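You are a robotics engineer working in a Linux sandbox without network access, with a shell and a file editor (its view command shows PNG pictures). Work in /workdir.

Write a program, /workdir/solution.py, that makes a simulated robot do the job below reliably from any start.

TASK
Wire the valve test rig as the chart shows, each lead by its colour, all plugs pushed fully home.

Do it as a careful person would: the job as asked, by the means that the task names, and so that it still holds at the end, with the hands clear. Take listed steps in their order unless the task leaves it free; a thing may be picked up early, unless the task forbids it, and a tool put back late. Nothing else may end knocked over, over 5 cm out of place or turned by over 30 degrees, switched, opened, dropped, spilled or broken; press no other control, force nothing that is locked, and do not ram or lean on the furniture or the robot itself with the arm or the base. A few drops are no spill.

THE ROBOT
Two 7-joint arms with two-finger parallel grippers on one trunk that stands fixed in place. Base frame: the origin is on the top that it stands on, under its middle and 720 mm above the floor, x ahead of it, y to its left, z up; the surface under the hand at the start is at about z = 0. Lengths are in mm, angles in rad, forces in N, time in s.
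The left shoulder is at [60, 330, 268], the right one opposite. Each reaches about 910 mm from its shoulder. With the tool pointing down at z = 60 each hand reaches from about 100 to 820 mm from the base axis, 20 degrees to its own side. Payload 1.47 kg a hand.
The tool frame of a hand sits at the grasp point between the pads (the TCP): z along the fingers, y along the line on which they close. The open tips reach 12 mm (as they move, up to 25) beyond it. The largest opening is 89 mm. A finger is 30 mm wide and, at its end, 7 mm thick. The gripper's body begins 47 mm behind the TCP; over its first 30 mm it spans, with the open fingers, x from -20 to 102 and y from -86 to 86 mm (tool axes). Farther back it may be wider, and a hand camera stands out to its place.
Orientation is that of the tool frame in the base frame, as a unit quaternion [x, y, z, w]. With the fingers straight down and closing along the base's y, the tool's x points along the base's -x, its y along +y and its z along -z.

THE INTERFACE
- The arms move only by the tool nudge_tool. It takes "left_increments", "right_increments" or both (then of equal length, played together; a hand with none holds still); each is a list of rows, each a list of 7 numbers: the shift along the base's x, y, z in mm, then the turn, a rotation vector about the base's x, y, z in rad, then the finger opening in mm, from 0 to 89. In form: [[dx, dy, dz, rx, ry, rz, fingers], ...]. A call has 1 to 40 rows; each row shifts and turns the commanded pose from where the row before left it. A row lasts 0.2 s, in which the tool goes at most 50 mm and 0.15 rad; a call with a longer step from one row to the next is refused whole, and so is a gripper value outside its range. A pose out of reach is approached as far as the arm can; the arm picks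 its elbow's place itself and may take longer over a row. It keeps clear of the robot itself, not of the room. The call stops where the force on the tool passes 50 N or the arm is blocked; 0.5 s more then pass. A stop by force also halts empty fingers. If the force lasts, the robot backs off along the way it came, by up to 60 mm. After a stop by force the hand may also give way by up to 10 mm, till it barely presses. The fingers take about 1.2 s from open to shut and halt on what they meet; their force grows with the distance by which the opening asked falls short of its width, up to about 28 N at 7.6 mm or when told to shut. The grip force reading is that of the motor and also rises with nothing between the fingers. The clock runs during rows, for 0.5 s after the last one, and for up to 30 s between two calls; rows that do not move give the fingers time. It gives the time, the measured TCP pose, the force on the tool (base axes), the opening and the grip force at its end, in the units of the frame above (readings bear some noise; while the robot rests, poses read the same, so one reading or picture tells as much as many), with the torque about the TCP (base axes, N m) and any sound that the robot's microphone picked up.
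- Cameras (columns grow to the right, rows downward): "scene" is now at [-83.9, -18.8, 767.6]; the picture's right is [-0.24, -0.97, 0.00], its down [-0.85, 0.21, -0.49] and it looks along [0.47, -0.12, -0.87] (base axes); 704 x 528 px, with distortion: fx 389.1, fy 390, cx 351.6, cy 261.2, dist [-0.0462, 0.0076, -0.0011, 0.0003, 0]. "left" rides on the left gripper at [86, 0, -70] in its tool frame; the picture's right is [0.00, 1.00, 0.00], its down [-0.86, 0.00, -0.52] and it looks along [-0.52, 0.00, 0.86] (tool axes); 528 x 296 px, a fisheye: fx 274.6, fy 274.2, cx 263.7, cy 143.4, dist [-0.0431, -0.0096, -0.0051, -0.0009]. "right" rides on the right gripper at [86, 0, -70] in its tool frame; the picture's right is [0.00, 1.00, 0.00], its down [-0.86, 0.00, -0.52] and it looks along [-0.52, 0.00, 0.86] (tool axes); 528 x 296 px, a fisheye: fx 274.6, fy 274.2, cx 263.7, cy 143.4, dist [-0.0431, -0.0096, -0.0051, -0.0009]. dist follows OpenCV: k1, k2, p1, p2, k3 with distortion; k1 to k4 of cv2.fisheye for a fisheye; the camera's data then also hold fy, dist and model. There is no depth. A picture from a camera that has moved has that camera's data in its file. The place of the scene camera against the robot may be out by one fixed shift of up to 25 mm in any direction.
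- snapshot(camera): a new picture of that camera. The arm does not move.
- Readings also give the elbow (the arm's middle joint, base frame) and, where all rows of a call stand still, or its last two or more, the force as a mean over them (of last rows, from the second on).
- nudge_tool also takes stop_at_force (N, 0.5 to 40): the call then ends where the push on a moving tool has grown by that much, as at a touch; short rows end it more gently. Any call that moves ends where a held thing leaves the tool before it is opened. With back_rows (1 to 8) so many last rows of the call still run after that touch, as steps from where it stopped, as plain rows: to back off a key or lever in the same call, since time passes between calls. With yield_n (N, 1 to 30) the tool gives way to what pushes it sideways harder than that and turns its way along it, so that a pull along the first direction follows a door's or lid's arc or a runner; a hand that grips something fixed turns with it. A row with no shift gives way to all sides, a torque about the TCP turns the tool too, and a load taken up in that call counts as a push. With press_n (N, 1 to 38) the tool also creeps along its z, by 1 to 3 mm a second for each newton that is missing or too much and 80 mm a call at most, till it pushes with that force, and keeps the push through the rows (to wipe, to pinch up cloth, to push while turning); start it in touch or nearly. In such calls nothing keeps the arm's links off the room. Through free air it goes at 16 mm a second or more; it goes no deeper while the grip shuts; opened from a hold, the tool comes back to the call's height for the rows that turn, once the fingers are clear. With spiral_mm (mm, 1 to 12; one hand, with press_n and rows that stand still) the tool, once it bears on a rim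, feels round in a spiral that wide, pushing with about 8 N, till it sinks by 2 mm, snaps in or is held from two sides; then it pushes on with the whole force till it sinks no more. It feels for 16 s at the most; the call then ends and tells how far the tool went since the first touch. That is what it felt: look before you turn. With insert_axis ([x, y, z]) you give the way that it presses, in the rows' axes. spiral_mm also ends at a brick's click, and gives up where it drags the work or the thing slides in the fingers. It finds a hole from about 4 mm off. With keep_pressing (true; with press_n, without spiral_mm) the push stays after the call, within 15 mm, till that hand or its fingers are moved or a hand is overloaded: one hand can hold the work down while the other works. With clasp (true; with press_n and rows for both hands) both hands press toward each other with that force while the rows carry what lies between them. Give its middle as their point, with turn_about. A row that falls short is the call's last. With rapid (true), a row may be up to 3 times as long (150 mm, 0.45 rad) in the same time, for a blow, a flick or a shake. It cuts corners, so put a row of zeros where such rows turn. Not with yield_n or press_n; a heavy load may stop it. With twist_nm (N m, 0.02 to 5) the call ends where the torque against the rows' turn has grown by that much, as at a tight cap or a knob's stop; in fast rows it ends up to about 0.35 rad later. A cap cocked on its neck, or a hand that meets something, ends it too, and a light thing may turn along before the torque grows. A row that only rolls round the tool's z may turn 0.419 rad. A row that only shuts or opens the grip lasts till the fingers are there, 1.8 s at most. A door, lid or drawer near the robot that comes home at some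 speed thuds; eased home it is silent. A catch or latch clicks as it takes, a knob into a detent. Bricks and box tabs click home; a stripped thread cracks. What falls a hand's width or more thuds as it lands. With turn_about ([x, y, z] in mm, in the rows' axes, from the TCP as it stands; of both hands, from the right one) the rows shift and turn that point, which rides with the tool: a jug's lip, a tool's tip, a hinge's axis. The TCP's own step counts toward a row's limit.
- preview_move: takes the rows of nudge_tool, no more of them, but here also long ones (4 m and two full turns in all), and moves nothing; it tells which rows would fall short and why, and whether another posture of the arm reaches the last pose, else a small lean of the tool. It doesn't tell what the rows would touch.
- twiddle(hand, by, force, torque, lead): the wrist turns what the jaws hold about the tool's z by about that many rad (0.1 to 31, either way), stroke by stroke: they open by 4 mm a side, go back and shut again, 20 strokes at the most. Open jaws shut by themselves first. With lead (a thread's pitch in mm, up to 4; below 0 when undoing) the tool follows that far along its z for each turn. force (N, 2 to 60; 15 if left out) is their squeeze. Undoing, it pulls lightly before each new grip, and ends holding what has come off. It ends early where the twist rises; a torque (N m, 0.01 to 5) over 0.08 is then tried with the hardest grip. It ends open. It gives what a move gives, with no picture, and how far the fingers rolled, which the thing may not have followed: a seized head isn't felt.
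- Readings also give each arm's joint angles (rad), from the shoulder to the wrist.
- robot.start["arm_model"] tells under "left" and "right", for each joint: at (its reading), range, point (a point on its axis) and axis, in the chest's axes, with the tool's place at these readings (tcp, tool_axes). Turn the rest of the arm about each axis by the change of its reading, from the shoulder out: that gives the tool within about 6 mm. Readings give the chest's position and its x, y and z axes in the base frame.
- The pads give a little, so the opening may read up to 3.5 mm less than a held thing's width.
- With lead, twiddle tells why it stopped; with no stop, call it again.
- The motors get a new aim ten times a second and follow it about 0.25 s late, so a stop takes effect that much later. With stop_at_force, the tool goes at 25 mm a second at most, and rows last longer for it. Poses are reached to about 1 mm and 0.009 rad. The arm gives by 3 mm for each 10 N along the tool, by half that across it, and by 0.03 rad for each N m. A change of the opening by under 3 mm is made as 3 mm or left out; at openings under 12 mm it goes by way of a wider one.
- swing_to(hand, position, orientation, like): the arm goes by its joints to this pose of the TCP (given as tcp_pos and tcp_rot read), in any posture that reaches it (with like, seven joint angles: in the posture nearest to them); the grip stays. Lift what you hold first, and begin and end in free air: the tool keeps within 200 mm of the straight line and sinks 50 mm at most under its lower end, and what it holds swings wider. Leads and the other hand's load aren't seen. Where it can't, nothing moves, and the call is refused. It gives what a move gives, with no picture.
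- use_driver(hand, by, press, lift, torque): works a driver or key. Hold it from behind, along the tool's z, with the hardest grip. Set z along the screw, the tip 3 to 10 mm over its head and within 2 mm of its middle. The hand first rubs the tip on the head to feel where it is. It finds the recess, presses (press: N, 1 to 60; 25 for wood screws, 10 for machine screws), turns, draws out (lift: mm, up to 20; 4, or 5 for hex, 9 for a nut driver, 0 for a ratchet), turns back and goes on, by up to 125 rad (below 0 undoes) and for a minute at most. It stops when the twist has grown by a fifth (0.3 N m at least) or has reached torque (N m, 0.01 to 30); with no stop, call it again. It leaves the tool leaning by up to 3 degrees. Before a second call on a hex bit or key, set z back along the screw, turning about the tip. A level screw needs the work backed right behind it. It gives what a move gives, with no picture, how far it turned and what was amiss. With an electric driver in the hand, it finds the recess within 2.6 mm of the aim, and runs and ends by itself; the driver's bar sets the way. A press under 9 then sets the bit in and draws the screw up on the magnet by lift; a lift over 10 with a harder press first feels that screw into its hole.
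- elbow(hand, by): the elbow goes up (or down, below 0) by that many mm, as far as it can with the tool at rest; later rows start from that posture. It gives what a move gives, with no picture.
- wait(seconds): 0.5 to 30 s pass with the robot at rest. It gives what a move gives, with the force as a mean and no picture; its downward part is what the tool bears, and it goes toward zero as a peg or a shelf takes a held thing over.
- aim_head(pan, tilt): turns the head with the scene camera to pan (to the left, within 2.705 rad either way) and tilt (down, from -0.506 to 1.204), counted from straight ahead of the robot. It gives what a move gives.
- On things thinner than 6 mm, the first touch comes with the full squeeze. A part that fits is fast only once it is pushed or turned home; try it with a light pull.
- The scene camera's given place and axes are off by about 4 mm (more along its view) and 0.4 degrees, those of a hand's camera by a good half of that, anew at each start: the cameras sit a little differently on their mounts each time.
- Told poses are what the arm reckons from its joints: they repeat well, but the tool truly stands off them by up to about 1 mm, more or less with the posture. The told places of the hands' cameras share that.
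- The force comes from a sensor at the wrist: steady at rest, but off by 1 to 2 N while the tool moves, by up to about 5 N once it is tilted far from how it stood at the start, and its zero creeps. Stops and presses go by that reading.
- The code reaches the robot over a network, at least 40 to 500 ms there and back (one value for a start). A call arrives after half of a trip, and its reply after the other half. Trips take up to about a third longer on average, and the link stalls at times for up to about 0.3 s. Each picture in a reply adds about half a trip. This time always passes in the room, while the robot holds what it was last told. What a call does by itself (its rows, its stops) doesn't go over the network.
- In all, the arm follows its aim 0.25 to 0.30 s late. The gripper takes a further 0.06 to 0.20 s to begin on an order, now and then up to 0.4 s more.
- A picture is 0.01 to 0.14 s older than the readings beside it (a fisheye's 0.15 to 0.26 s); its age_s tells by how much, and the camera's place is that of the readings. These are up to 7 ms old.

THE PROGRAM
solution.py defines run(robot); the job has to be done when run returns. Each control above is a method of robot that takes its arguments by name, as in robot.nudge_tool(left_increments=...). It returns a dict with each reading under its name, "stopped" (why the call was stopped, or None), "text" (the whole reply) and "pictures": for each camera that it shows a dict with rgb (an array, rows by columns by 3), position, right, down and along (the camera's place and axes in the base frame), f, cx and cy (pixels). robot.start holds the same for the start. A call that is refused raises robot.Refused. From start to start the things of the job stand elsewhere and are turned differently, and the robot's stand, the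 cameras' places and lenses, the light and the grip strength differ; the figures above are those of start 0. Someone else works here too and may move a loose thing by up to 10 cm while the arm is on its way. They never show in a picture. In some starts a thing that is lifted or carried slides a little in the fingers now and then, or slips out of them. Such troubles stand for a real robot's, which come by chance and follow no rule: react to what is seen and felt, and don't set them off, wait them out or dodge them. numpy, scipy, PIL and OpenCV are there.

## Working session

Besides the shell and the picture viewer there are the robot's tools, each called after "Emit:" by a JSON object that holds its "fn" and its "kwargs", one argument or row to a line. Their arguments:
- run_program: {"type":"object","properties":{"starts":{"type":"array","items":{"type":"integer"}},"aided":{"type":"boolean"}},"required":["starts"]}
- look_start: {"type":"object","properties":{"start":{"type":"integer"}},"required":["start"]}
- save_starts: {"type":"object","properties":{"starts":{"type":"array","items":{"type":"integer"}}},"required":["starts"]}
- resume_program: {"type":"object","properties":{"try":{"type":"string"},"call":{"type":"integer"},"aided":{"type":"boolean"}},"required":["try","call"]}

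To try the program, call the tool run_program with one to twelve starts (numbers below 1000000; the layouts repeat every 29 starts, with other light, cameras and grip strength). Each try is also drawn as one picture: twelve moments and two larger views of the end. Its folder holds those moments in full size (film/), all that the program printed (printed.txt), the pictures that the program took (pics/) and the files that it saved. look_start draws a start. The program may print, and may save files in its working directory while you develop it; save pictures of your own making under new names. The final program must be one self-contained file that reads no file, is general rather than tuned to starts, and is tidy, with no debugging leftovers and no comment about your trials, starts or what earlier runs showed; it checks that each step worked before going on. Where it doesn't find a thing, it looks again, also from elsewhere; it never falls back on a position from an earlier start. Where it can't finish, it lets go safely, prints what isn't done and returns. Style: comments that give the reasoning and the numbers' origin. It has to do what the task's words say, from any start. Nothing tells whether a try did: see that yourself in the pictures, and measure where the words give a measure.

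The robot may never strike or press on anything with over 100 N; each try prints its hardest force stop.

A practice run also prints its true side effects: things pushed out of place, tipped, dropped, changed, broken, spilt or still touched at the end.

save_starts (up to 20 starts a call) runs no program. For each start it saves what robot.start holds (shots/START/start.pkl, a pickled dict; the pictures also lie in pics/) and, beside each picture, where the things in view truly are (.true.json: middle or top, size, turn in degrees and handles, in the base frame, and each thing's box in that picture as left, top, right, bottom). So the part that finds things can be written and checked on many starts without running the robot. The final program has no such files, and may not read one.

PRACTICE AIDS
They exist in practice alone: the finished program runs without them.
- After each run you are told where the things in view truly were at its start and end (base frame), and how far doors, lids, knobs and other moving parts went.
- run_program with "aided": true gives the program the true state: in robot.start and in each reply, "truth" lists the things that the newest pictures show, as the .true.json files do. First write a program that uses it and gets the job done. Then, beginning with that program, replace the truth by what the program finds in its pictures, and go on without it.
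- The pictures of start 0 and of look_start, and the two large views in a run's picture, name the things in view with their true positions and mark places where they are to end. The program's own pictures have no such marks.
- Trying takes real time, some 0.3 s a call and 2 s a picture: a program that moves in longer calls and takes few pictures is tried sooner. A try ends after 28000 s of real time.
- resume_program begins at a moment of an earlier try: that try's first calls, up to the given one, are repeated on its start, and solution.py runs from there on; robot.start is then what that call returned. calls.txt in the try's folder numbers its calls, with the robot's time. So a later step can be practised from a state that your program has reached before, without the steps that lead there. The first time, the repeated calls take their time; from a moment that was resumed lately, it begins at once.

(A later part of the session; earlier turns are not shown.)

```bash
cd /workdir && cat src/h_job.py | sed -n 1,420p
```

```text
# -------------------------------------------------------------------------------- the job

ROUNDS = 72                 # twelve plugs, and five times as many moves to spare
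HOVER = 75.0                # lift over the grip for looking and carrying
LOW = 25.0                  # lift for a last look; the fingertips pass over other leads here
ASTRIDE = 9.5               # an opening that passes a plug's cone but not its body
SHOULDER = 25.0             # this far back from their grip, the fingers' front meets the body's rear
HOME = 1.6                  # how well a plug's depth is known from the hand's place and the rig's
# A socket's mouth draws in a pin from 2 mm off, so probes 3 mm apart leave no gap.
PROBES = 3.0 * np.array([(0, 0, 0), (0, 1, 0), (0, -1, 0), (0, 0.5, 0.87), (0, -0.5, 0.87),
                         (0, 0.5, -0.87), (0, -0.5, -0.87)])
ROLLS = np.radians((0, -15, 15))    # the plugs are round, so the hand may lean sideways
# Ways to pinch a cable, as the hand's tilt and its skew to the cable. Leaning as far as its
# camera allows and turned toward the panel, the hand gets to within 30 mm of it.
PINCHES = [(0.1, 0.0), (0.56, 0.0)] + [(0.56, way * skew) for skew in (0.3, 0.5, 0.7, 0.9) for way in (1, -1)]


def socket_tilt(name):
    """The hand leans back from the panel, more where a syringe stands over the socket."""
    return np.radians(14 if name in ("VALVE A HEAT", "VALVE B DRIVE") else 10)


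class Job:
    def __init__(self, robot):
        self.robot = robot
        self.arms = [Arm(robot, hand) for hand in HANDS]
        self.rig, self.scene_mount, self.table = None, np.zeros(3), None
        self.close_views = []       # those taken since a lead was last touched
        self.ends = []
        for socket, port in CHART:
            a, b = End(socket, False), End(port, True)
            a.mate, b.mate = b, a
            self.ends += [a, b]

    # ---- getting about

    def other(self, arm):
        return self.arms[arm is self.arms[0]]

    def box_plugs(self, but=None):
        """Counts the seated plugs among the things to keep clear of."""
        self.rig.boxes = np.array([*FIXTURES, *(end.box for end in self.ends if end.seated and end is not but)])

    def plan(self, arm, waypoints, start=None, finish=None):
        """Postures for the steps along a route, or None if the hand or the arm has no room."""
        poses = steps(waypoints)
        if any(hand_gap(self.rig, pose) < -1 for pose in poses[start is not None:]):
            return None
        return plan_postures(self.rig, arm.hand, poses, self.other(arm).home, start, finish)

    def travel(self, arm, waypoints, then=()):
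        """Swings through the waypoints, in postures from which those in then can be reached."""
        here = arm.pose
        here[3] = waypoints[0][3] + wrap(here[3] - waypoints[0][3])
        chain = self.plan(arm, [here, *waypoints, *then], start=arm.joints)
        if chain is None:
            raise Setback(f"no way on for the {arm.hand} arm")
        for joints in chain[1:len(steps([here, *waypoints]))]:
            arm.swing(joints)

    def lane(self, pose, distance):
        """The pose, drawn back to at least this distance from the panel."""
        return moved(pose, -max(0, self.rig.from_base(pose[:3])[0] + distance) * self.rig.inward)

    def raised(self, pose, height):
        """A pose above another. A swing bows by up to 8 mm, so near the panel it leans away."""
        near = self.rig.from_base(pose[:3])[0] > -130
        return moved(pose, height * (Z - 0.2 * near * self.rig.inward))

    def hovering(self, grip):
        """The way down to a grip."""
        return [self.raised(grip, HOVER), self.raised(grip, LOW), grip]

    def ways_up(self, arm, pose):
        """Routes from a pose up into free air: back from the panel, straight up, or away from the
        arm's own column."""
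        def lifted(height):
            return np.r_[pose[:2], max(pose[2], height), pose[3:]]

        first = [self.lane(self.raised(pose, 103 - pose[2]), 35)] if pose[2] < 90 else []
        return [first + [top] for top in (self.lane(lifted(190), 110), self.lane(lifted(250), 60),
                                          moved(lifted(200), 90 * heading(arm.bearing(pose[:3]))))]

    def way_in(self, arm, poses):
        """Postures that lead the parked arm to the first of some poses so that it can go on
        through the rest, or None."""
        if self.plan(arm, poses[::-1]):
            for way in self.ways_up(arm, poses[0]):
                chain = self.plan(arm, poses[::-1] + way, finish=arm.home)
                if chain:
                    return chain[::-1][:len(steps(poses[:1] + way))]
        return None

    def approach(self, arm, poses):
        way = self.way_in(arm, poses)
        if way is None:
            raise NoRoom(f"no way in for the {arm.hand} arm")
        for joints in way:
            arm.swing(joints)

    def way_home(self, arm):
        here = arm.pose
        return next(filter(None, (self.plan(arm, [here] + way, start=arm.joints, finish=arm.home)
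                                  for way in [[]] + self.ways_up(arm, here))), None)

    def park(self, arm):
        """Takes the arm home: by a planned way if there is one, else back the way it came."""
        for planned in (True, False, True):
            with suppress(Setback):
                way = self.way_home(arm) if planned else None
                if way is None:
                    arm.retrace(0)
                for joints in way[1:] if way else ():
                    arm.swing(joints)
                if abs(arm.joints - arm.home).max() > 0.03:
                    arm.swing(arm.home)
                arm.trail = []
                return
        raise Setback(f"the {arm.hand} arm cannot get back")

    def settle_in(self, arm):
        """Gives an arm its home, high beside the rig: out of the other's way, looking down on
        the leads."""
        place = vec(280, self.rig.origin[1] + 400 * arm.side, 450)
        pose = (*place, arm.bearing(place) + 0.45 * arm.side, -0.35, 0)
        options, cost = rate_postures(self.rig, arm.hand, pose, tuple(self.other(arm).home))
        if not len(options):
            raise Setback(f"no place for the {arm.hand} arm to wait")
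        arm.home = options[(cost + 0.3 * ((options - arm.joints) ** 2).sum(1)).argmin()]
        self.park(arm)

    # ---- looking

    def scene_view(self):
        return View(self.robot.snapshot(camera="scene")["pictures"]["scene"], self.scene_mount)

    def look_from(self, arm, poses):
        """A list with the view from the first of some poses that the arm can reach."""
        views = []
        for pose in poses:
            if not views and self.way_in(arm, [pose]):
                with suppress(Setback):
                    self.approach(arm, [pose])
                    views.append(arm.look())
                self.park(arm)
        return views

    def prepare(self):
        """Finds the rig, parks the arms, and calibrates the cameras and the sockets' place."""
        start = self.robot.start["pictures"]
        finger_views = {arm: [arm.view(start[arm.hand])] for arm in self.arms}
        self.rig = find_rig([View(start["scene"])])
        for pan in (0.0, -0.4, 0.4):
            if self.rig is None:
                self.robot.aim_head(pan=pan, tilt=1.0)
                self.rig = find_rig([self.scene_view()])
        if self.rig is None:
            raise Setback("the rig is not in sight")
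        for arm in sorted(self.arms, key=lambda arm: arm.side * (self.rig.origin - arm.tcp)[1]):
            self.settle_in(arm)
        self.robot.aim_head(pan=0.0, tilt=1.15)
        for arm in self.arms:
            finger_views[arm].append(arm.look())
            arm.mount = calibrate_mount(finger_views[arm])
        views = [arm.view(finger_views[arm][-1].picture) for arm in self.arms]
        self.rig = find_rig(views, self.rig) or self.rig

        # Near the fingers, where they are calibrated, the hand cameras are good to 0.5 mm.
        views = []
        for arm in self.arms:
            views += self.look_from(arm, [
                np.r_[self.rig.to_base([-65, place * arm.side, 85]), self.rig.yaw, 0.2, 0]
                for place in (145, 90, 0, -90)])
            arm.set_grip(OPEN)
        self.rig = find_rig(views, self.rig) or self.rig
        self.scene_mount = scene_mount(self.scene_view().picture, self.rig)

    def survey(self, more_views=()):
        views = [self.scene_view()] + [arm.look() for arm in self.arms]
        self.table = Table(self.rig, views + self.close_views[-3:] + list(more_views))
        for colour in RADIUS:
            match_plugs(self.table, [end for end in self.ends if end.colour == colour])
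        for end in self.ends:
            if end.seated:      # from afar, only a plug that has gone altogether shows
                fit = seat_fit(self.rig, views, end)
                end.usual_fit = end.usual_fit or fit
                end.doubtful |= fit < min(0.6 * end.usual_fit, 0.28)

    def inspect(self):
        """Looks at the seated plugs from close by, a unit or half the controller at a time, and
        doubts those that are not seen flush with the panel. A tug may draw one out by less than
        a picture shows."""
        for low, high in ((150, 350), (0, 150), (-150, 0), (-350, -150)):
            ends = [end for end in self.ends if end.seated and low < end.place < high]
            place = self.rig.to_base([-45, (low + high) / 2, 150])
            views = []
            for arm in sorted(self.arms, key=lambda arm: -arm.side * place[1]):
                if ends and not views:
                    views = self.look_from(arm, [np.r_[place, self.rig.yaw + turned, 0.3, 0]
                                                 for turned in (0, 0.4, -0.4)])
            for end in ends:
                end.doubtful = end.tugged or not (views and looks_home(self.rig, views[0], end))

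    def look_around(self):
        """Nearer views: of both ends of the rig, of its middle, and beside the mast."""
        views = []
        for arm in self.arms:
            for place in (self.rig.to_base([-100, 400 * arm.side, 250]),
                          self.rig.to_base([-120, 160 * arm.side, 230]), vec(230, 110 * arm.side, 230)):
                views += self.look_from(arm, [np.r_[place, arm.bearing(place) + turned * arm.side, -0.3, 0]
                                              for turned in (0.4, 1.0, -0.4)])
        return views

    # ---- choosing

    def seat_pose(self, arm, end, roll, held=None):
        """The hand's pose with the plug home. held is the body's middle in the tool frame, if it
        is in the hand already."""
        angles = (self.rig.yaw, socket_tilt(end.name), roll)
        if held is None:
            held = CORNER + (GRIP_BACK * X + RADIUS[end.colour] * Z) @ tool_axes(0, angles[1])
        home = self.rig.socket(end.name) - BODY / 2 * self.rig.inward + arm.aim_error
        return np.r_[home - tool_axes(*angles) @ held, angles]

    def before_socket(self, end, seat):
        """The way in to a seat: from above the neighbouring plugs, with the pin 16 mm from the panel."""
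        front = moved(seat, -(PIN[end.colour] + 16) * self.rig.inward)
        return [moved(front, 35 * Z), front, seat]

    def onto_plug(self, seat):
        """The way down to a plug that may stand out of its socket: a grip 8 mm behind the usual."""
        hold = moved(seat, -8 * self.rig.inward)
        return [self.raised(hold, 35), hold]

    def carry_routes(self, end, grip, seat):
        """Routes from a grip to a seat that keep the hand off the rig and the cable slack."""
        lifted, final = self.raised(grip, HOVER), self.before_socket(end, seat)
        for distance, share in grid((100, 150, 70), (0.5, 0.25, 0)):
            route = [lifted, self.lane(lifted + share * (final[0] - lifted), distance),
                     self.lane(final[0], min(distance, 100)), final[0]]
            poses = steps(route)
            span = [np.linalg.norm(fingertips(pose) - end.mate.plug.tail)
                    for pose in [grip] + poses] if end.mate.seated else [0]
            if (max(span) < max(CABLE_SPAN, span[0] + 8)
                    and all(hand_gap(self.rig, pose) > 3 for pose in poses)):
                yield route + final[1:]

    def grips(self, end, plug, looped=False):
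        """Ways to pick up a plug and plug it in, best first: arm, grip and the hand's roll at the
        socket. The plug is turned the short way from how its lead runs, unless it is looped."""
        grip = plug.grip(np.sign(end.place) * (0.6 if end.at_port else -0.6), socket_tilt(end.name))
        grip[3] -= 2 * np.pi * looped * np.sign(grip[3])
        if hand_gap(self.rig, grip) < 3:
            return
        leftward = grip[3] + self.rig.socket(end.name)[1] / 400
        arms = [arm for arm in sorted(self.arms, key=lambda arm: -arm.side * leftward)
                if self.plan(arm, self.hovering(grip))]
        for roll in ROLLS:
            for arm in arms:
                seat = self.seat_pose(arm, end, roll)
                if self.plan(arm, self.before_socket(end, seat)) and any(
                        self.way_in(arm, self.hovering(grip) + route)
                        for route in islice(self.carry_routes(end, grip, seat), 4)):
                    yield arm, grip, roll

    def pinches(self, stretch):
        """Ways to pinch a stretch of cable, best first: arm and grip. If it is pinched askew, the
        plug had better trail behind the hand, where it is turned away from the panel."""
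        found = []
        for way, arm in product((np.pi, 0), self.arms):
            for rank, (tilt, skew) in enumerate(PINCHES):
                grip = stretch.grip(stretch.yaw + way + skew, tilt)
                if (hand_gap(self.rig, grip, stretch.opening(grip)) > 2.5
                        and self.way_in(arm, self.hovering(grip))):
                    found.append((abs(skew) * (100 if way else 150) + 20 * (rank > 0), arm, grip))
                    break
        return sorted(found, key=lambda entry: entry[0])

    def handles(self, end, course):
        """The pieces of a lead by which its plug might be moved, and how far behind it they are."""
        if not end.awkward:
            yield Body(end.plug), 0
        arc = np.r_[0, np.linalg.norm(np.diff(course, axis=0), axis=1).cumsum()]
        for back in (20, 38, 58, 80, 105, 135, 170, 210):
            if back < arc[-1] - 60:
                front, centre, rear = course[np.searchsorted(arc, back + vec(-14, 0, 14))]
                if self.table.cover(end.colour)[self.table.index(centre)] > 0.3:
                    yield Stretch(end.colour, centre, unit(front - rear)), back

    def tows(self, end, margin=16):
        """Ways to pinch a lead, that far from all others, and draw its plug to a free place where
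        it can be taken: arm, grip, the piece to pinch, and the pose that lays it down."""
        plug, mate, table = end.plug, end.mate, self.table
        course = table.course(plug, mate.plug.tail if mate.plug else self.rig.socket(mate.name))
        room = table.room(plug, course)
        shifts = grid(np.arange(-232, 233, 16), np.arange(-232, 233, 16), [0])
        pull = np.linalg.norm(shifts, axis=1)
        ideas = []
        for stretch, back in self.handles(end, course):
            centre = stretch.centre
            around = room[table.index(centre + np.outer((-14, 0, 14), stretch.axis))].min()
            pinches = around > margin + 6 * (back == 0) and self.pinches(stretch)
            if not pinches:
                continue
            # A trailing thing swings in behind the pull along a tractrix. If the hand turns by as
            # much, the plug ends there however stiff its cable is. A short trail follows any turn.
            trail = (plug.centre - centre) * (1, 1, 0)
            askew = wrap(np.arctan2(trail[1], trail[0]) - np.arctan2(-shifts[:, 1], -shifts[:, 0]))
            swung = 2 * np.arctan(np.tan(askew / 2) * np.exp(-pull / np.linalg.norm(trail))) - askew
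            for share in (1, 0.5, 0) if back < 60 else (1,):
                goals, turns = centre + shifts, turn(Z, share * swung)
                rests, axes = goals + turns @ trail, turns @ plug.axis
                free = np.min([room[table.index(points)] + spare for points, spare in (
                    (goals, 6), (rests - 14 * axes, 0), (rests, 0),
                    (rests + (BODY / 2 + PIN[end.colour]) * axes, 12))], 0)
                fine = (free > 1.5 * margin) & (pull > 25) & ((abs(askew) < 2.2) | (back < 60))
                fine &= np.minimum(self.rig.gap(rests), column_gap(rests)) > 40
                if mate.seated:
                    fine &= np.linalg.norm(goals - mate.plug.tail, axis=1) < max(
                        CABLE_SPAN - back, np.linalg.norm(centre - mate.plug.tail))
                cost = (pull + 0.6 * back + 30 * abs(share * swung) + pinches[0][0]
                        - 3 * np.minimum(free, 40) - 10 * min(around, 20))
                ideas += [(cost[k], stretch, pinches, goals[k], share * swung[k], rests[k], axes[k])
                          for k in np.flatnonzero(fine)]

        useless = []        # resting places from which the plug could not be plugged in
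        for _, stretch, pinches, goal, turned, *rest in sorted(ideas, key=lambda idea: idea[0]):
            rest = Plug(end.colour, *rest)
            if len(useless) > 20:
                return
            if hand_gap(self.rig, rest.grip(0, socket_tilt(end.name))) < 18 or any(
                    np.linalg.norm(rest.centre - other.centre) < 35 and rest.axis @ other.axis > 0.95
                    for other in useless):
                continue
            if not any(self.grips(end, rest)):
                useless.append(rest)
                continue
            for _, arm, grip in pinches:
                # The hand ends along the cable, so that little of the bend springs back.
                yaw = grip[3] + wrap(2 * (stretch.yaw - grip[3])) / 2 + turned
                drop = Stretch(end.colour, goal, heading(yaw)).grip(yaw, grip[4])
                if hand_gap(self.rig, drop) > 5 and self.way_in(
                        arm, self.hovering(grip) + self.tow_route(grip, drop)):
                    yield arm, grip, stretch, drop

    def tow_route(self, grip, drop):
        """The hand draws away first, and turns where it has more room."""
        halfway = np.r_[(grip[:3] + drop[:3]) / 2, grip[3:]]
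        return [self.raised(pose, LOW) for pose in (grip, halfway, drop)] + [drop]

    def to_do(self):
        """Open ends in the order of work. The controller's sockets are filled from the outside
        in and the ports from the inside out, so that no cable hangs before an empty socket."""
        return sorted((end for end in self.ends if not end.seated), key=lambda end: (
            len(end.tried) // 3, end.at_port, abs(end.place) * (1 if end.at_port else -1)))

    def moves(self, thorough):
        """What can be done next, best first: action, end, arm, grip, the action's other arguments."""
        for end, roll in product((end for end in self.ends if end.doubtful), ROLLS):
            self.box_plugs(but=end)
            for arm in sorted(self.arms, key=lambda arm: -arm.side * self.rig.socket(end.name)[1]):
                seat = self.seat_pose(arm, end, roll)
                if self.way_in(arm, self.onto_plug(seat) + [seat]):
                    yield self.press, end, arm, seat
        self.box_plugs()
        ends = [end for end in self.to_do() if end.loose]
        for end in ends:    # what is stuck by the panel comes out before other leads close it in
            if (self.rig.gap(end.plug.centre) < 80 and (end.mate.seated or not end.at_port)
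                    and len(end.tried) < 3 and not any(self.grips(end, end.plug))):
                yield from ((self.tow, end, *way) for way in self.tows(end))
        for end in ends:
            if not end.awkward:
                yield from ((self.connect, end, *way) for way in self.grips(end, end.plug))
            yield from ((self.tow, end, *way) for way in self.tows(end))
        for looped, end in product((False, True), ends):
            yield from ((self.connect, end, *way) for way in self.grips(end, end.plug, looped))
        for end in self.to_do():    # in a tight spot, or out of sight under other leads
            if end.loose or thorough and end.plug is not None:
                yield from ((self.tow, end, *way) for way in self.tows(end, 6))

    def next_move(self, thorough=False):
        """The best move that does not begin with a grip which has failed twice."""
        for move in self.moves(thorough):
            end, grip = move[1], move[3]
            if sum(np.linalg.norm((grip - old)[:3]) < 8 and abs(wrap(grip[3] - old[3])) < 0.3
                   for old in end.tried) < 2:
                return move
        return None

    # ---- doing

    def touch_down(self, arm, pose):
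        """Lowers the fingertips until they touch, and tells how far above the pose that was."""
        arm.go(moved(pose, -4 * Z), step=2, stop_at_force=3)
        return arm.tcp[2] - pose[2]

    def take(self, arm, piece, grip, then, wary=False):
        """Grips a piece of a lead that lies on the table, in a posture from which the poses in
        then can be reached. Returns the piece and the grip as the close views gave them."""
        arm.set_grip(piece.opening(grip))
        self.approach(arm, self.hovering(grip) + then)
        arm.free_force = arm.force
        for reach in (27, 9):
            view = arm.look()
            if reach > 9:
                self.close_views.append(view)
            piece = piece.find_again(view, reach)
            if piece is None:
                raise Setback("the lead is not where it was seen")
            grip = piece.grip(*grip[3:5])
            gap = hand_gap(self.rig, grip, arm.grip)
            if gap < -1.5 or wary and reach > 9 and piece.hemmed_in(view):
                raise NoRoom("no room for the fingers")
            grip = moved(grip, min(gap - 1.5, 0) * self.rig.inward)     # the opening has 3 mm to spare
            if reach > 9:
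                self.travel(arm, [self.raised(grip, LOW)], [grip] + then)
        self.close_views = []
        arm.go(moved(grip, 18 * Z), step=3, stop_at_force=4)
```

```bash
cd /workdir && cat src/h_job.py | sed -n 420,620p; cat src/g_arm.py; cat src/z_debug.py
```

```text
        arm.go(moved(grip, 18 * Z), step=3, stop_at_force=4)
        if self.touch_down(arm, grip) > 2.5:
            raise NoRoom("a finger came down on something")
        opening = arm.grip
        arm.set_grip(SHUT)
        arm.taken_at = len(arm.trail)
        if not piece.fills(arm.opening):
            arm.set_grip(opening)
            raise NoRoom("the fingers did not take hold cleanly")
        return piece, grip

    def lift(self, arm, piece):
        arm.nudge(LOW * Z, step=8, stop_at_force=8)
        arm.check_slack()
        if arm.stopped or not piece.fills(arm.opening):
            raise Setback("the lead did not come up")

    def tow(self, end, arm, grip, stretch, drop):
        """Draws a plug along by its cable."""
        stretch, grip = self.take(arm, stretch, grip, self.tow_route(grip, drop))
        self.lift(arm, stretch)
        self.travel(arm, self.tow_route(grip, drop)[1:-1], [drop])
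        if not stretch.fills(arm.opening):
            raise Setback("the cable slipped out")
        self.touch_down(arm, moved(drop, 6 * Z))
        arm.set_grip(stretch.opening(drop))

    def push(self, arm, seat, pin, entered=False):
        """Pushes the held plug toward its seat. Tells how deep its pin got, and whether it
        snapped home. The push bends the wrist, and a plug pushed askew jams: so each step gives
        way to the side force and turns the hand straight again, and a plug that sticks is rocked
        about the socket's mouth. Nose up comes first, since a lead that lay across something is
        gripped nose down."""
        inward, across, rest = self.rig.inward, self.rig.axes[:, 1], arm.force
        mouth = fingertips(seat) + (GRIP_BACK + BODY / 2) * inward + 7 * Z
        rocks = list(np.radians((2.5, 2.5, 2.5, -4, -3.5, -2.5, 2.5)))
        aim, spun, goal, since_snap, stuck = arm.tcp.copy(), np.zeros(3), seat.copy(), -1, False
        for count in range(40):
            push = (rest - arm.force) @ inward
            depth = pin + (fingertips(arm.pose) - fingertips(seat)) @ inward
            since_snap += since_snap >= 0 or (count > 0 and "snap" in arm.heard)
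            # The catch takes up to 2 mm before the end, so two steps follow the snap. The pads
            # slip from about 35 N on.
            if since_snap == 2 or push > (34 if entered or depth > 1.7 else 11) or depth > pin + 4:
                break
            stuck |= push > 27
            rock = rocks.pop(0) if stuck and rocks and since_snap < 0 else 0.0
            ahead = np.clip((27 - push) / 2, -1, 2.7) if rock else 2.7 if count else 5.0
            shift = (ahead * inward + 0.3 * (arm.force - rest + push * inward)
                     + rock * np.cross(arm.tcp - mouth, across))
            spin = 0.6 * arm.spin_to(goal)
            aim, spun, goal[4] = aim + shift, spun + spin, goal[4] + rock
            arm.nudge(shift, spin - rock * across, still=2)
        arm.nudge(arm.tcp - aim, -spun, still=2)
        return depth, since_snap >= 0

    def shove(self, arm, seat):
        """Pushes a plug that hangs in its socket from behind, with the fingers astride its cone,
        where they cannot slip. Its tail droops, so they lift it until it runs straight. Tells
        how far from home they ended; below zero they met nothing."""
        inward, home = self.rig.inward, moved(seat, -SHOULDER * self.rig.inward)
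        for force in (24, 40):
            arm.go(moved(home, -10 * inward), step=6, stop_at_force=8)
            arm.set_grip(ASTRIDE)
            rest, aim, spun = arm.force, arm.tcp.copy(), np.zeros(3)
            for _ in range(30):
                push, short = (rest - arm.force) @ inward, (home[:3] - arm.tcp) @ inward
                if short < -5 or short < HOME and push > 20 or arm.tcp[2] > seat[2] + 3.5:
                    break
                shift = np.clip((force - push) / 2, -2, 2.7) * inward + (push > force - 8) * Z
                spin = 0.6 * arm.spin_to(seat)
                aim, spun = aim + shift, spun + spin
                arm.nudge(shift, spin, still=2)
            arm.nudge(arm.tcp - aim - 2 * inward, -spun)
            if short < HOME:
                break
        arm.set_grip(OPEN)
        return short

    def insert(self, arm, end, seat):
        """Feels the pin into its socket, pushes the plug home and lets go. Otherwise the hand
        ends with the plug where it began."""
        inward, pin = self.rig.inward, PIN[end.colour]
        front = moved(seat, -(pin + 15) * inward)
        arm.go(front, step=12)
        arm.go(moved(seat, -(pin + 6) * inward), step=3, stop_at_force=5)
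        for probe in PROBES if not arm.stopped else ():
            arm.go(moved(seat, self.rig.axes @ probe - (pin + 3.5) * inward), still=2)
            depth, home = self.push(arm, seat, pin)
            if home:
                arm.aim_error += 0.5 * np.clip(fingertips(arm.pose) - fingertips(seat), -2, 2)
                arm.set_grip(OPEN)
                return
            if depth > max(pin - 7, 3.5):       # deep enough to hang there by itself
                arm.set_grip(OPEN)
                short = self.shove(arm, self.seat_pose(arm, end, seat[5]))
                if -2.5 < short < HOME:
                    return
                arm.go(moved(seat, -max(short, 0) * inward), step=6, stop_at_force=8)
                arm.set_grip(SHUT)
            if depth > 1.7:
                break
            arm.nudge(-3 * inward)
        arm.go(front, step=4)
        arm.nudge(35 * Z, step=12)
        raise Setback("the plug did not go into its socket")

    def mark(self, end, seated):
        end.seated, end.usual_fit = seated, None
        end.loose = end.doubtful = end.tugged = False
        end.plug = Plug(end.colour, self.rig.socket(end.name) - BODY / 2 * self.rig.inward, self.rig.inward)
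        self.box_plugs()

    def connect(self, end, arm, grip, roll):
        """Picks up a loose plug and plugs it in."""
        route = next(route for route in self.carry_routes(end, grip, self.seat_pose(arm, end, roll))
                     if self.way_in(arm, self.hovering(grip) + route))
        end.plug, grip = self.take(arm, end.plug, grip, route, wary=not end.awkward)
        seat = self.seat_pose(arm, end, roll, (end.plug.centre - arm.tcp) @ arm.axes * (1, 0, 1))
        self.lift(arm, end.plug)
        self.travel(arm, [self.raised(grip, HOVER)] + route[1:-2], self.before_socket(end, seat))
        if not end.plug.fills(arm.opening):
            raise Setback("the plug slipped out")
        self.insert(arm, end, seat)
        self.mark(end, True)
        arm.nudge(LOW * Z, step=12)

    def press(self, end, arm, seat):
        """Takes a plug that may have come loose and pushes it home, or finds that it has left its
        socket. While the plug keeps going in, the fingers take hold anew."""
        way, pin = self.onto_plug(seat), PIN[end.colour]
        arm.set_grip(OPEN)
        self.approach(arm, way + [seat])
        for _ in range(4):
            arm.go(way[1], step=5, stop_at_force=6)
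            if arm.stopped:
                break
            arm.set_grip(SHUT)
            self.mark(end, end.plug.fills(arm.opening))
            depth = self.push(arm, seat, pin, entered=True)[0] if end.seated else 0
            arm.set_grip(OPEN)
            if depth < pin:
                break
        arm.nudge(LOW * Z, step=12)

    def let_go(self, arm):
        """Puts what the hand still holds back where it came from, and parks the arm."""
        if arm.loaded:
            with suppress(Setback):
                arm.retrace(arm.taken_at)
            self.touch_down(arm, grip_pose(fingertips(arm.pose), *arm.pose[3:]))
        if arm.grip == SHUT:
            arm.set_grip(OPEN)
        if fingertips(arm.pose)[2] < LOW - 5:
            arm.nudge(LOW * Z, step=12)
        self.park(arm)

    def work(self):
        inspected = False
        for _ in range(ROUNDS):
            self.survey()
            move = self.next_move()
            if move is None and self.to_do():
                self.survey(self.look_around())
                move = self.next_move(thorough=True)
            if move is None and not inspected:
                self.inspect()
                move, inspected = self.next_move(), True
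            if move is None:
                return
            action, end, arm, grip, *arguments = move
            end.tried.append(grip)
            inspected = False
            try:
                action(end, arm, grip, *arguments)
            except Setback as setback:
                print(f"{end.name}: {setback}")
                end.awkward |= isinstance(setback, NoRoom)
                for other in self.ends:
                    other.tugged |= other.seated and isinstance(setback, Snag)
            self.let_go(arm)


def run(robot):
    job = Job(robot)
    try:
        job.prepare()
        job.work()
    except (Setback, robot.Refused) as reason:
        print("Stopped:", reason)
    missing = [end.name for end in job.ends if end.doubtful or not end.seated]
    print("Not known to be home: " + ", ".join(missing) if missing else "All twelve plugs are home.")


# -------------------------------------------------------------------------------- an arm

class Setback(Exception):
    """A step did not work. The job goes on from a new look at the table."""


class NoRoom(Setback):
    """A plug cannot be handled where it lies."""


class Snag(Setback):
    """The lead in the hand pulls on something."""


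class Arm:
    """An arm with its gripper and camera, and its latest readings."""

    def __init__(self, robot, hand):
        self.robot, self.hand, self.side = robot, hand, SIDE[hand]
        self.read(robot.start)
        self.mount = np.zeros(3)            # correction of the camera's place
        self.aim_error = np.zeros(3)        # how far off it found the sockets so far
        self.grip = 89.0                    # the opening asked
        self.home = self.joints             # where it rests while the other arm works
        self.trail = []                     # the postures that it swung from since it left home
        self.free_force = self.force        # the reading in the air over its latest grip
        self.taken_at = 0                   # the trail's length when it last gripped something

    def read(self, reply):
        self.tcp, self.force, self.moment, self.joints = (
            vec(*reply[f"{self.hand}_{name}"]) for name in ("tcp_pos", "force", "moment", "joint angles"))
        self.axes = Rotation.from_quat(reply[self.hand + "_tcp_rot"]).as_matrix()
        self.opening, self.stopped = reply[self.hand + "_opening"], reply.get("stopped") or ""
        self.heard = str(reply.get("heard"))

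    def bearing(self, point):
        x, y, _ = point - shoulder(self.hand)
        return np.arctan2(y, x)

    @property
    def pose(self):
        yaw, roll, tilt = Rotation.from_matrix(self.axes * (-1, 1, -1)).as_euler("ZXY")
        return np.r_[self.tcp, yaw, -tilt, roll]

    @property
    def loaded(self):
        """Whether the fingers were told to shut and something keeps them apart."""
        return self.grip == SHUT and self.opening > 1.5

    def nudge(self, shift=(0, 0, 0), spin=(0, 0, 0), step=25.0, still=0, **options):
        """Shifts and turns the commanded pose in rows of about step mm."""
        count = min(int(max(np.linalg.norm(shift) / step, np.linalg.norm(spin) / 0.12)) + 1, 36)
        row = (np.r_[shift, spin] / count).tolist()
        rows = [row + [self.grip]] * count + [[0.0] * 6 + [self.grip]] * still
        self.read(self.robot.nudge_tool(**{self.hand + "_increments": rows}, **options))
        if self.stopped and not options:
            raise Setback(f"the {self.hand} arm was {self.stopped}")

    def spin_to(self, pose):
        return Rotation.from_matrix(tool_axes(*pose[3:]) @ self.axes.T).as_rotvec()

    def go(self, pose, **options):
        self.nudge(pose[:3] - self.tcp, self.spin_to(pose), **options)

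    def set_grip(self, opening):
        if opening != self.grip:
            self.grip = opening
            self.nudge()

    def check_slack(self):
        """A lead that trails freely pulls with less than 2 N, and a plug may come out at 5 N."""
        if self.loaded and np.linalg.norm(self.force - self.free_force) > 3.5:
            raise Snag("the lead snagged")

    def swing(self, joints, wary=True):
        """Goes straight by its joints, in parts short enough for the robot to keep to them. With
        a lead it goes 25 mm at a time, since a taut one pulls harder by 1 N a millimetre."""
        parts = abs((joints - self.joints) * (1, 1, 1, 1, 1, 1, 0.6)).max() / 0.8
        if wary and self.loaded:
            parts = max(parts, np.linalg.norm(forward(self.hand, joints)[2] - self.tcp) / 25)
        for part in np.linspace(self.joints, joints, int(parts) + 2)[1:]:
            tcp, axes = (rows[0] for rows in forward(self.hand, part)[2:])
            self.trail.append(self.joints)
            try:
                self.read(self.robot.swing_to(
                    hand=self.hand, position=tcp.tolist(), like=part.tolist(),
                    orientation=Rotation.from_matrix(axes).as_quat().tolist()))
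            except self.robot.Refused:      # a straight move may pass nearer to the robot itself
                self.nudge(tcp - self.tcp, Rotation.from_matrix(axes @ self.axes.T).as_rotvec())
            if wary:
                self.check_slack()
            if self.stopped or np.linalg.norm(self.tcp - tcp) > 15 or abs(self.joints - part).max() > 0.7:
                raise Setback(f"the {self.hand} arm was held up")

    def retrace(self, length):
        """Goes back the way it came, till its trail is that short."""
        while len(self.trail) > length:
            before = self.trail[:-1]
            try:
                self.swing(self.trail[-1], wary=False)
            finally:
                self.trail = before

    def view(self, picture):
        return View(picture, self.mount, (self.tcp, self.axes, self.opening))

    def look(self):
        """A picture from the hand, after a pause: it is older than the readings that place it."""
        self.nudge()
        return self.view(self.robot.snapshot(camera=self.hand)["pictures"][self.hand])


# ---- development only: a logging wrapper
import pickle as _pk, sys as _sys, traceback as _tb
np.set_printoptions(precision=1, suppress=True, linewidth=220)
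_LOG = open('log.txt', 'w')
_print = print
def log(*a): _print(*a, file=_LOG, flush=True)
def print(*a): _print(*a); log('PRINT', *a)
class _Proxy:
    def __init__(s, robot):
        s._r, s.start, s.Refused, s.n, s.meta, s.last, s.job, s.states = robot, robot.start, robot.Refused, 0, [], robot.start, None, {}
    def __getattr__(s, name):
        def call(**kw):
            f = _sys._getframe(1); who = []
            while f and len(who) < 2:
                if isinstance(f.f_locals.get('self'), Job): who.append(f.f_code.co_name); s.job = f.f_locals['self']
                f = f.f_back
            who = '<'.join(who); s.n += 1
            try: r = getattr(s._r, name)(**kw)
            except s.Refused as e:
                s.n -= 1; log(s.n, who, name, 'REFUSED', str(e)[:150], ','.join('%.2f' % v for v in kw.get('like', ()))); raise
            if name == 'snapshot':
                c = kw['camera']; p = r['pictures'][c]
                s.meta.append(dict(n=s.n, who=who, cam=c, pic={k: v for k, v in p.items() if k != 'rgb'}, truth=r.get('truth'),
                                   r={k: v for k, v in s.last.items() if k.startswith(c)}))
                log(s.n, who, 'snap', c); return r
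            s.last = r
            h = kw.get('hand') or ('left' if 'left_increments' in kw else 'right')
            opts = ''.join(f' {k[:4]}' for k in kw if k in ('stop_at_force', 'spiral_mm'))
            rows = kw.get(h + '_increments'); cmd = np.sum(rows, 0)[:3] if rows else ''
            e = Rotation.from_matrix(Rotation.from_quat(r[h + '_tcp_rot']).as_matrix() * (-1, 1, -1)).as_euler('ZXY', degrees=True)
            q = vec(*r[h + '_joint angles']); o = HANDS[h == 'left']; gap = ''
            if s.job and s.job.rig: gap = 'gap %.0f q4 %.2f q7 %.2f' % (arm_gap(s.job.rig, h, q, vec(*r[o + '_joint angles']))[0], q[3], q[6]) + ' Q ' + ','.join('%.2f' % v for v in q)
            log(s.n, f"t{r['time']:.0f}", who, h[0], name[:5] + opts, cmd, '->', np.array(r[h + '_tcp_pos']), e, 'F', np.array(r[h + '_force']),
                'M', np.round(100 * np.array(r[h + '_moment'])).astype(int), 'op', r[h + '_opening'], 'g', r[h + '_grasp_force'], gap, 'HEARD ' + str(r['heard']) if r.get('heard') else '', (r.get('stopped') or '')[:90])
            return r
        return call
def _state(job):
    return dict(rig=(*job.rig.origin[:2], job.rig.yaw), scene=job.scene_mount, left=job.arms[0].mount, right=job.arms[1].mount,
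                aim=[a.aim_error.copy() for a in job.arms], home=[a.home.copy() for a in job.arms], ends=[{k: (list(v) if k == 'tried' else v if k != 'plug' or v is None else (v.colour, v.centre, v.axis, v.fit)) for k, v in vars(e).items() if k != 'mate'} for e in job.ends])
def _restore(job, st):
    job.rig, job.scene_mount = Rig(*st['rig']), st['scene']
    for a, e, q in zip(job.arms, st['aim'], st['home']): a.mount, a.aim_error, a.grip, a.home = st[a.hand], e.copy(), OPEN, q
    for e, d in zip(job.ends, st['ends']):
        vars(e).update(d); e.plug = d['plug'] and Plug(*d['plug'])
    job.rig.boxes = np.array([*FIXTURES, *(e.box for e in job.ends if e.seated)])
_run, _survey, _prepare = run, Job.survey, Job.prepare
def _s(job, *a, **k):
    n = job.robot.n; job.robot.states[n] = _state(job)
    _survey(job, *a, **k)
    log('SURVEY', n, *[f"{e.name.replace('VALVE ', 'V').replace(' ', '')}:" + ('none' if not e.loose else '(%.0f,%.0f,%.0f|%.2f)' % (*job.rig.from_base(e.plug.centre)[:2], np.degrees(e.plug.yaw), e.plug.fit)) for e in job.to_do()])
def _wrap(name):
    inner = getattr(Job, name)
    def outer(job, end, arm, *a, **k):
        log('DO', job.robot.n, name, arm.hand, end.name, 'socket', job.rig.socket(end.name), 'aim', arm.aim_error, *[np.r_[job.rig.from_base(p[:3]), np.degrees(p[3:])] for p in a if isinstance(p, np.ndarray)], *['BODY' for p in a if isinstance(p, Body)]); return inner(job, end, arm, *a, **k)
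    setattr(Job, name, outer)
for _n in ('connect', 'tow', 'press'): _wrap(_n)
def _p(job):
    if 'RESUME' in globals(): _restore(job, _pk.loads(RESUME))
    else: _prepare(job)
    log('RIG', job.rig.origin, np.degrees(job.rig.yaw), job.scene_mount, [a.mount for a in job.arms])
    job.robot.info = _state(job)
_lh = looks_home
def looks_home(rig, view, end):
    r = _lh(rig, view, end); log('INSPECT', end.name, r); return r
Job.survey, Job.prepare = _s, _p
def run(robot):
    p = _Proxy(robot); p.info = None
    try: _run(p)
    except Exception: log(_tb.format_exc()); _print("CRASH", _tb.format_exc()[-150:])
    finally: _pk.dump(dict(meta=p.meta, info=p.info, states=p.states), open('meta.pkl', 'wb'))
```

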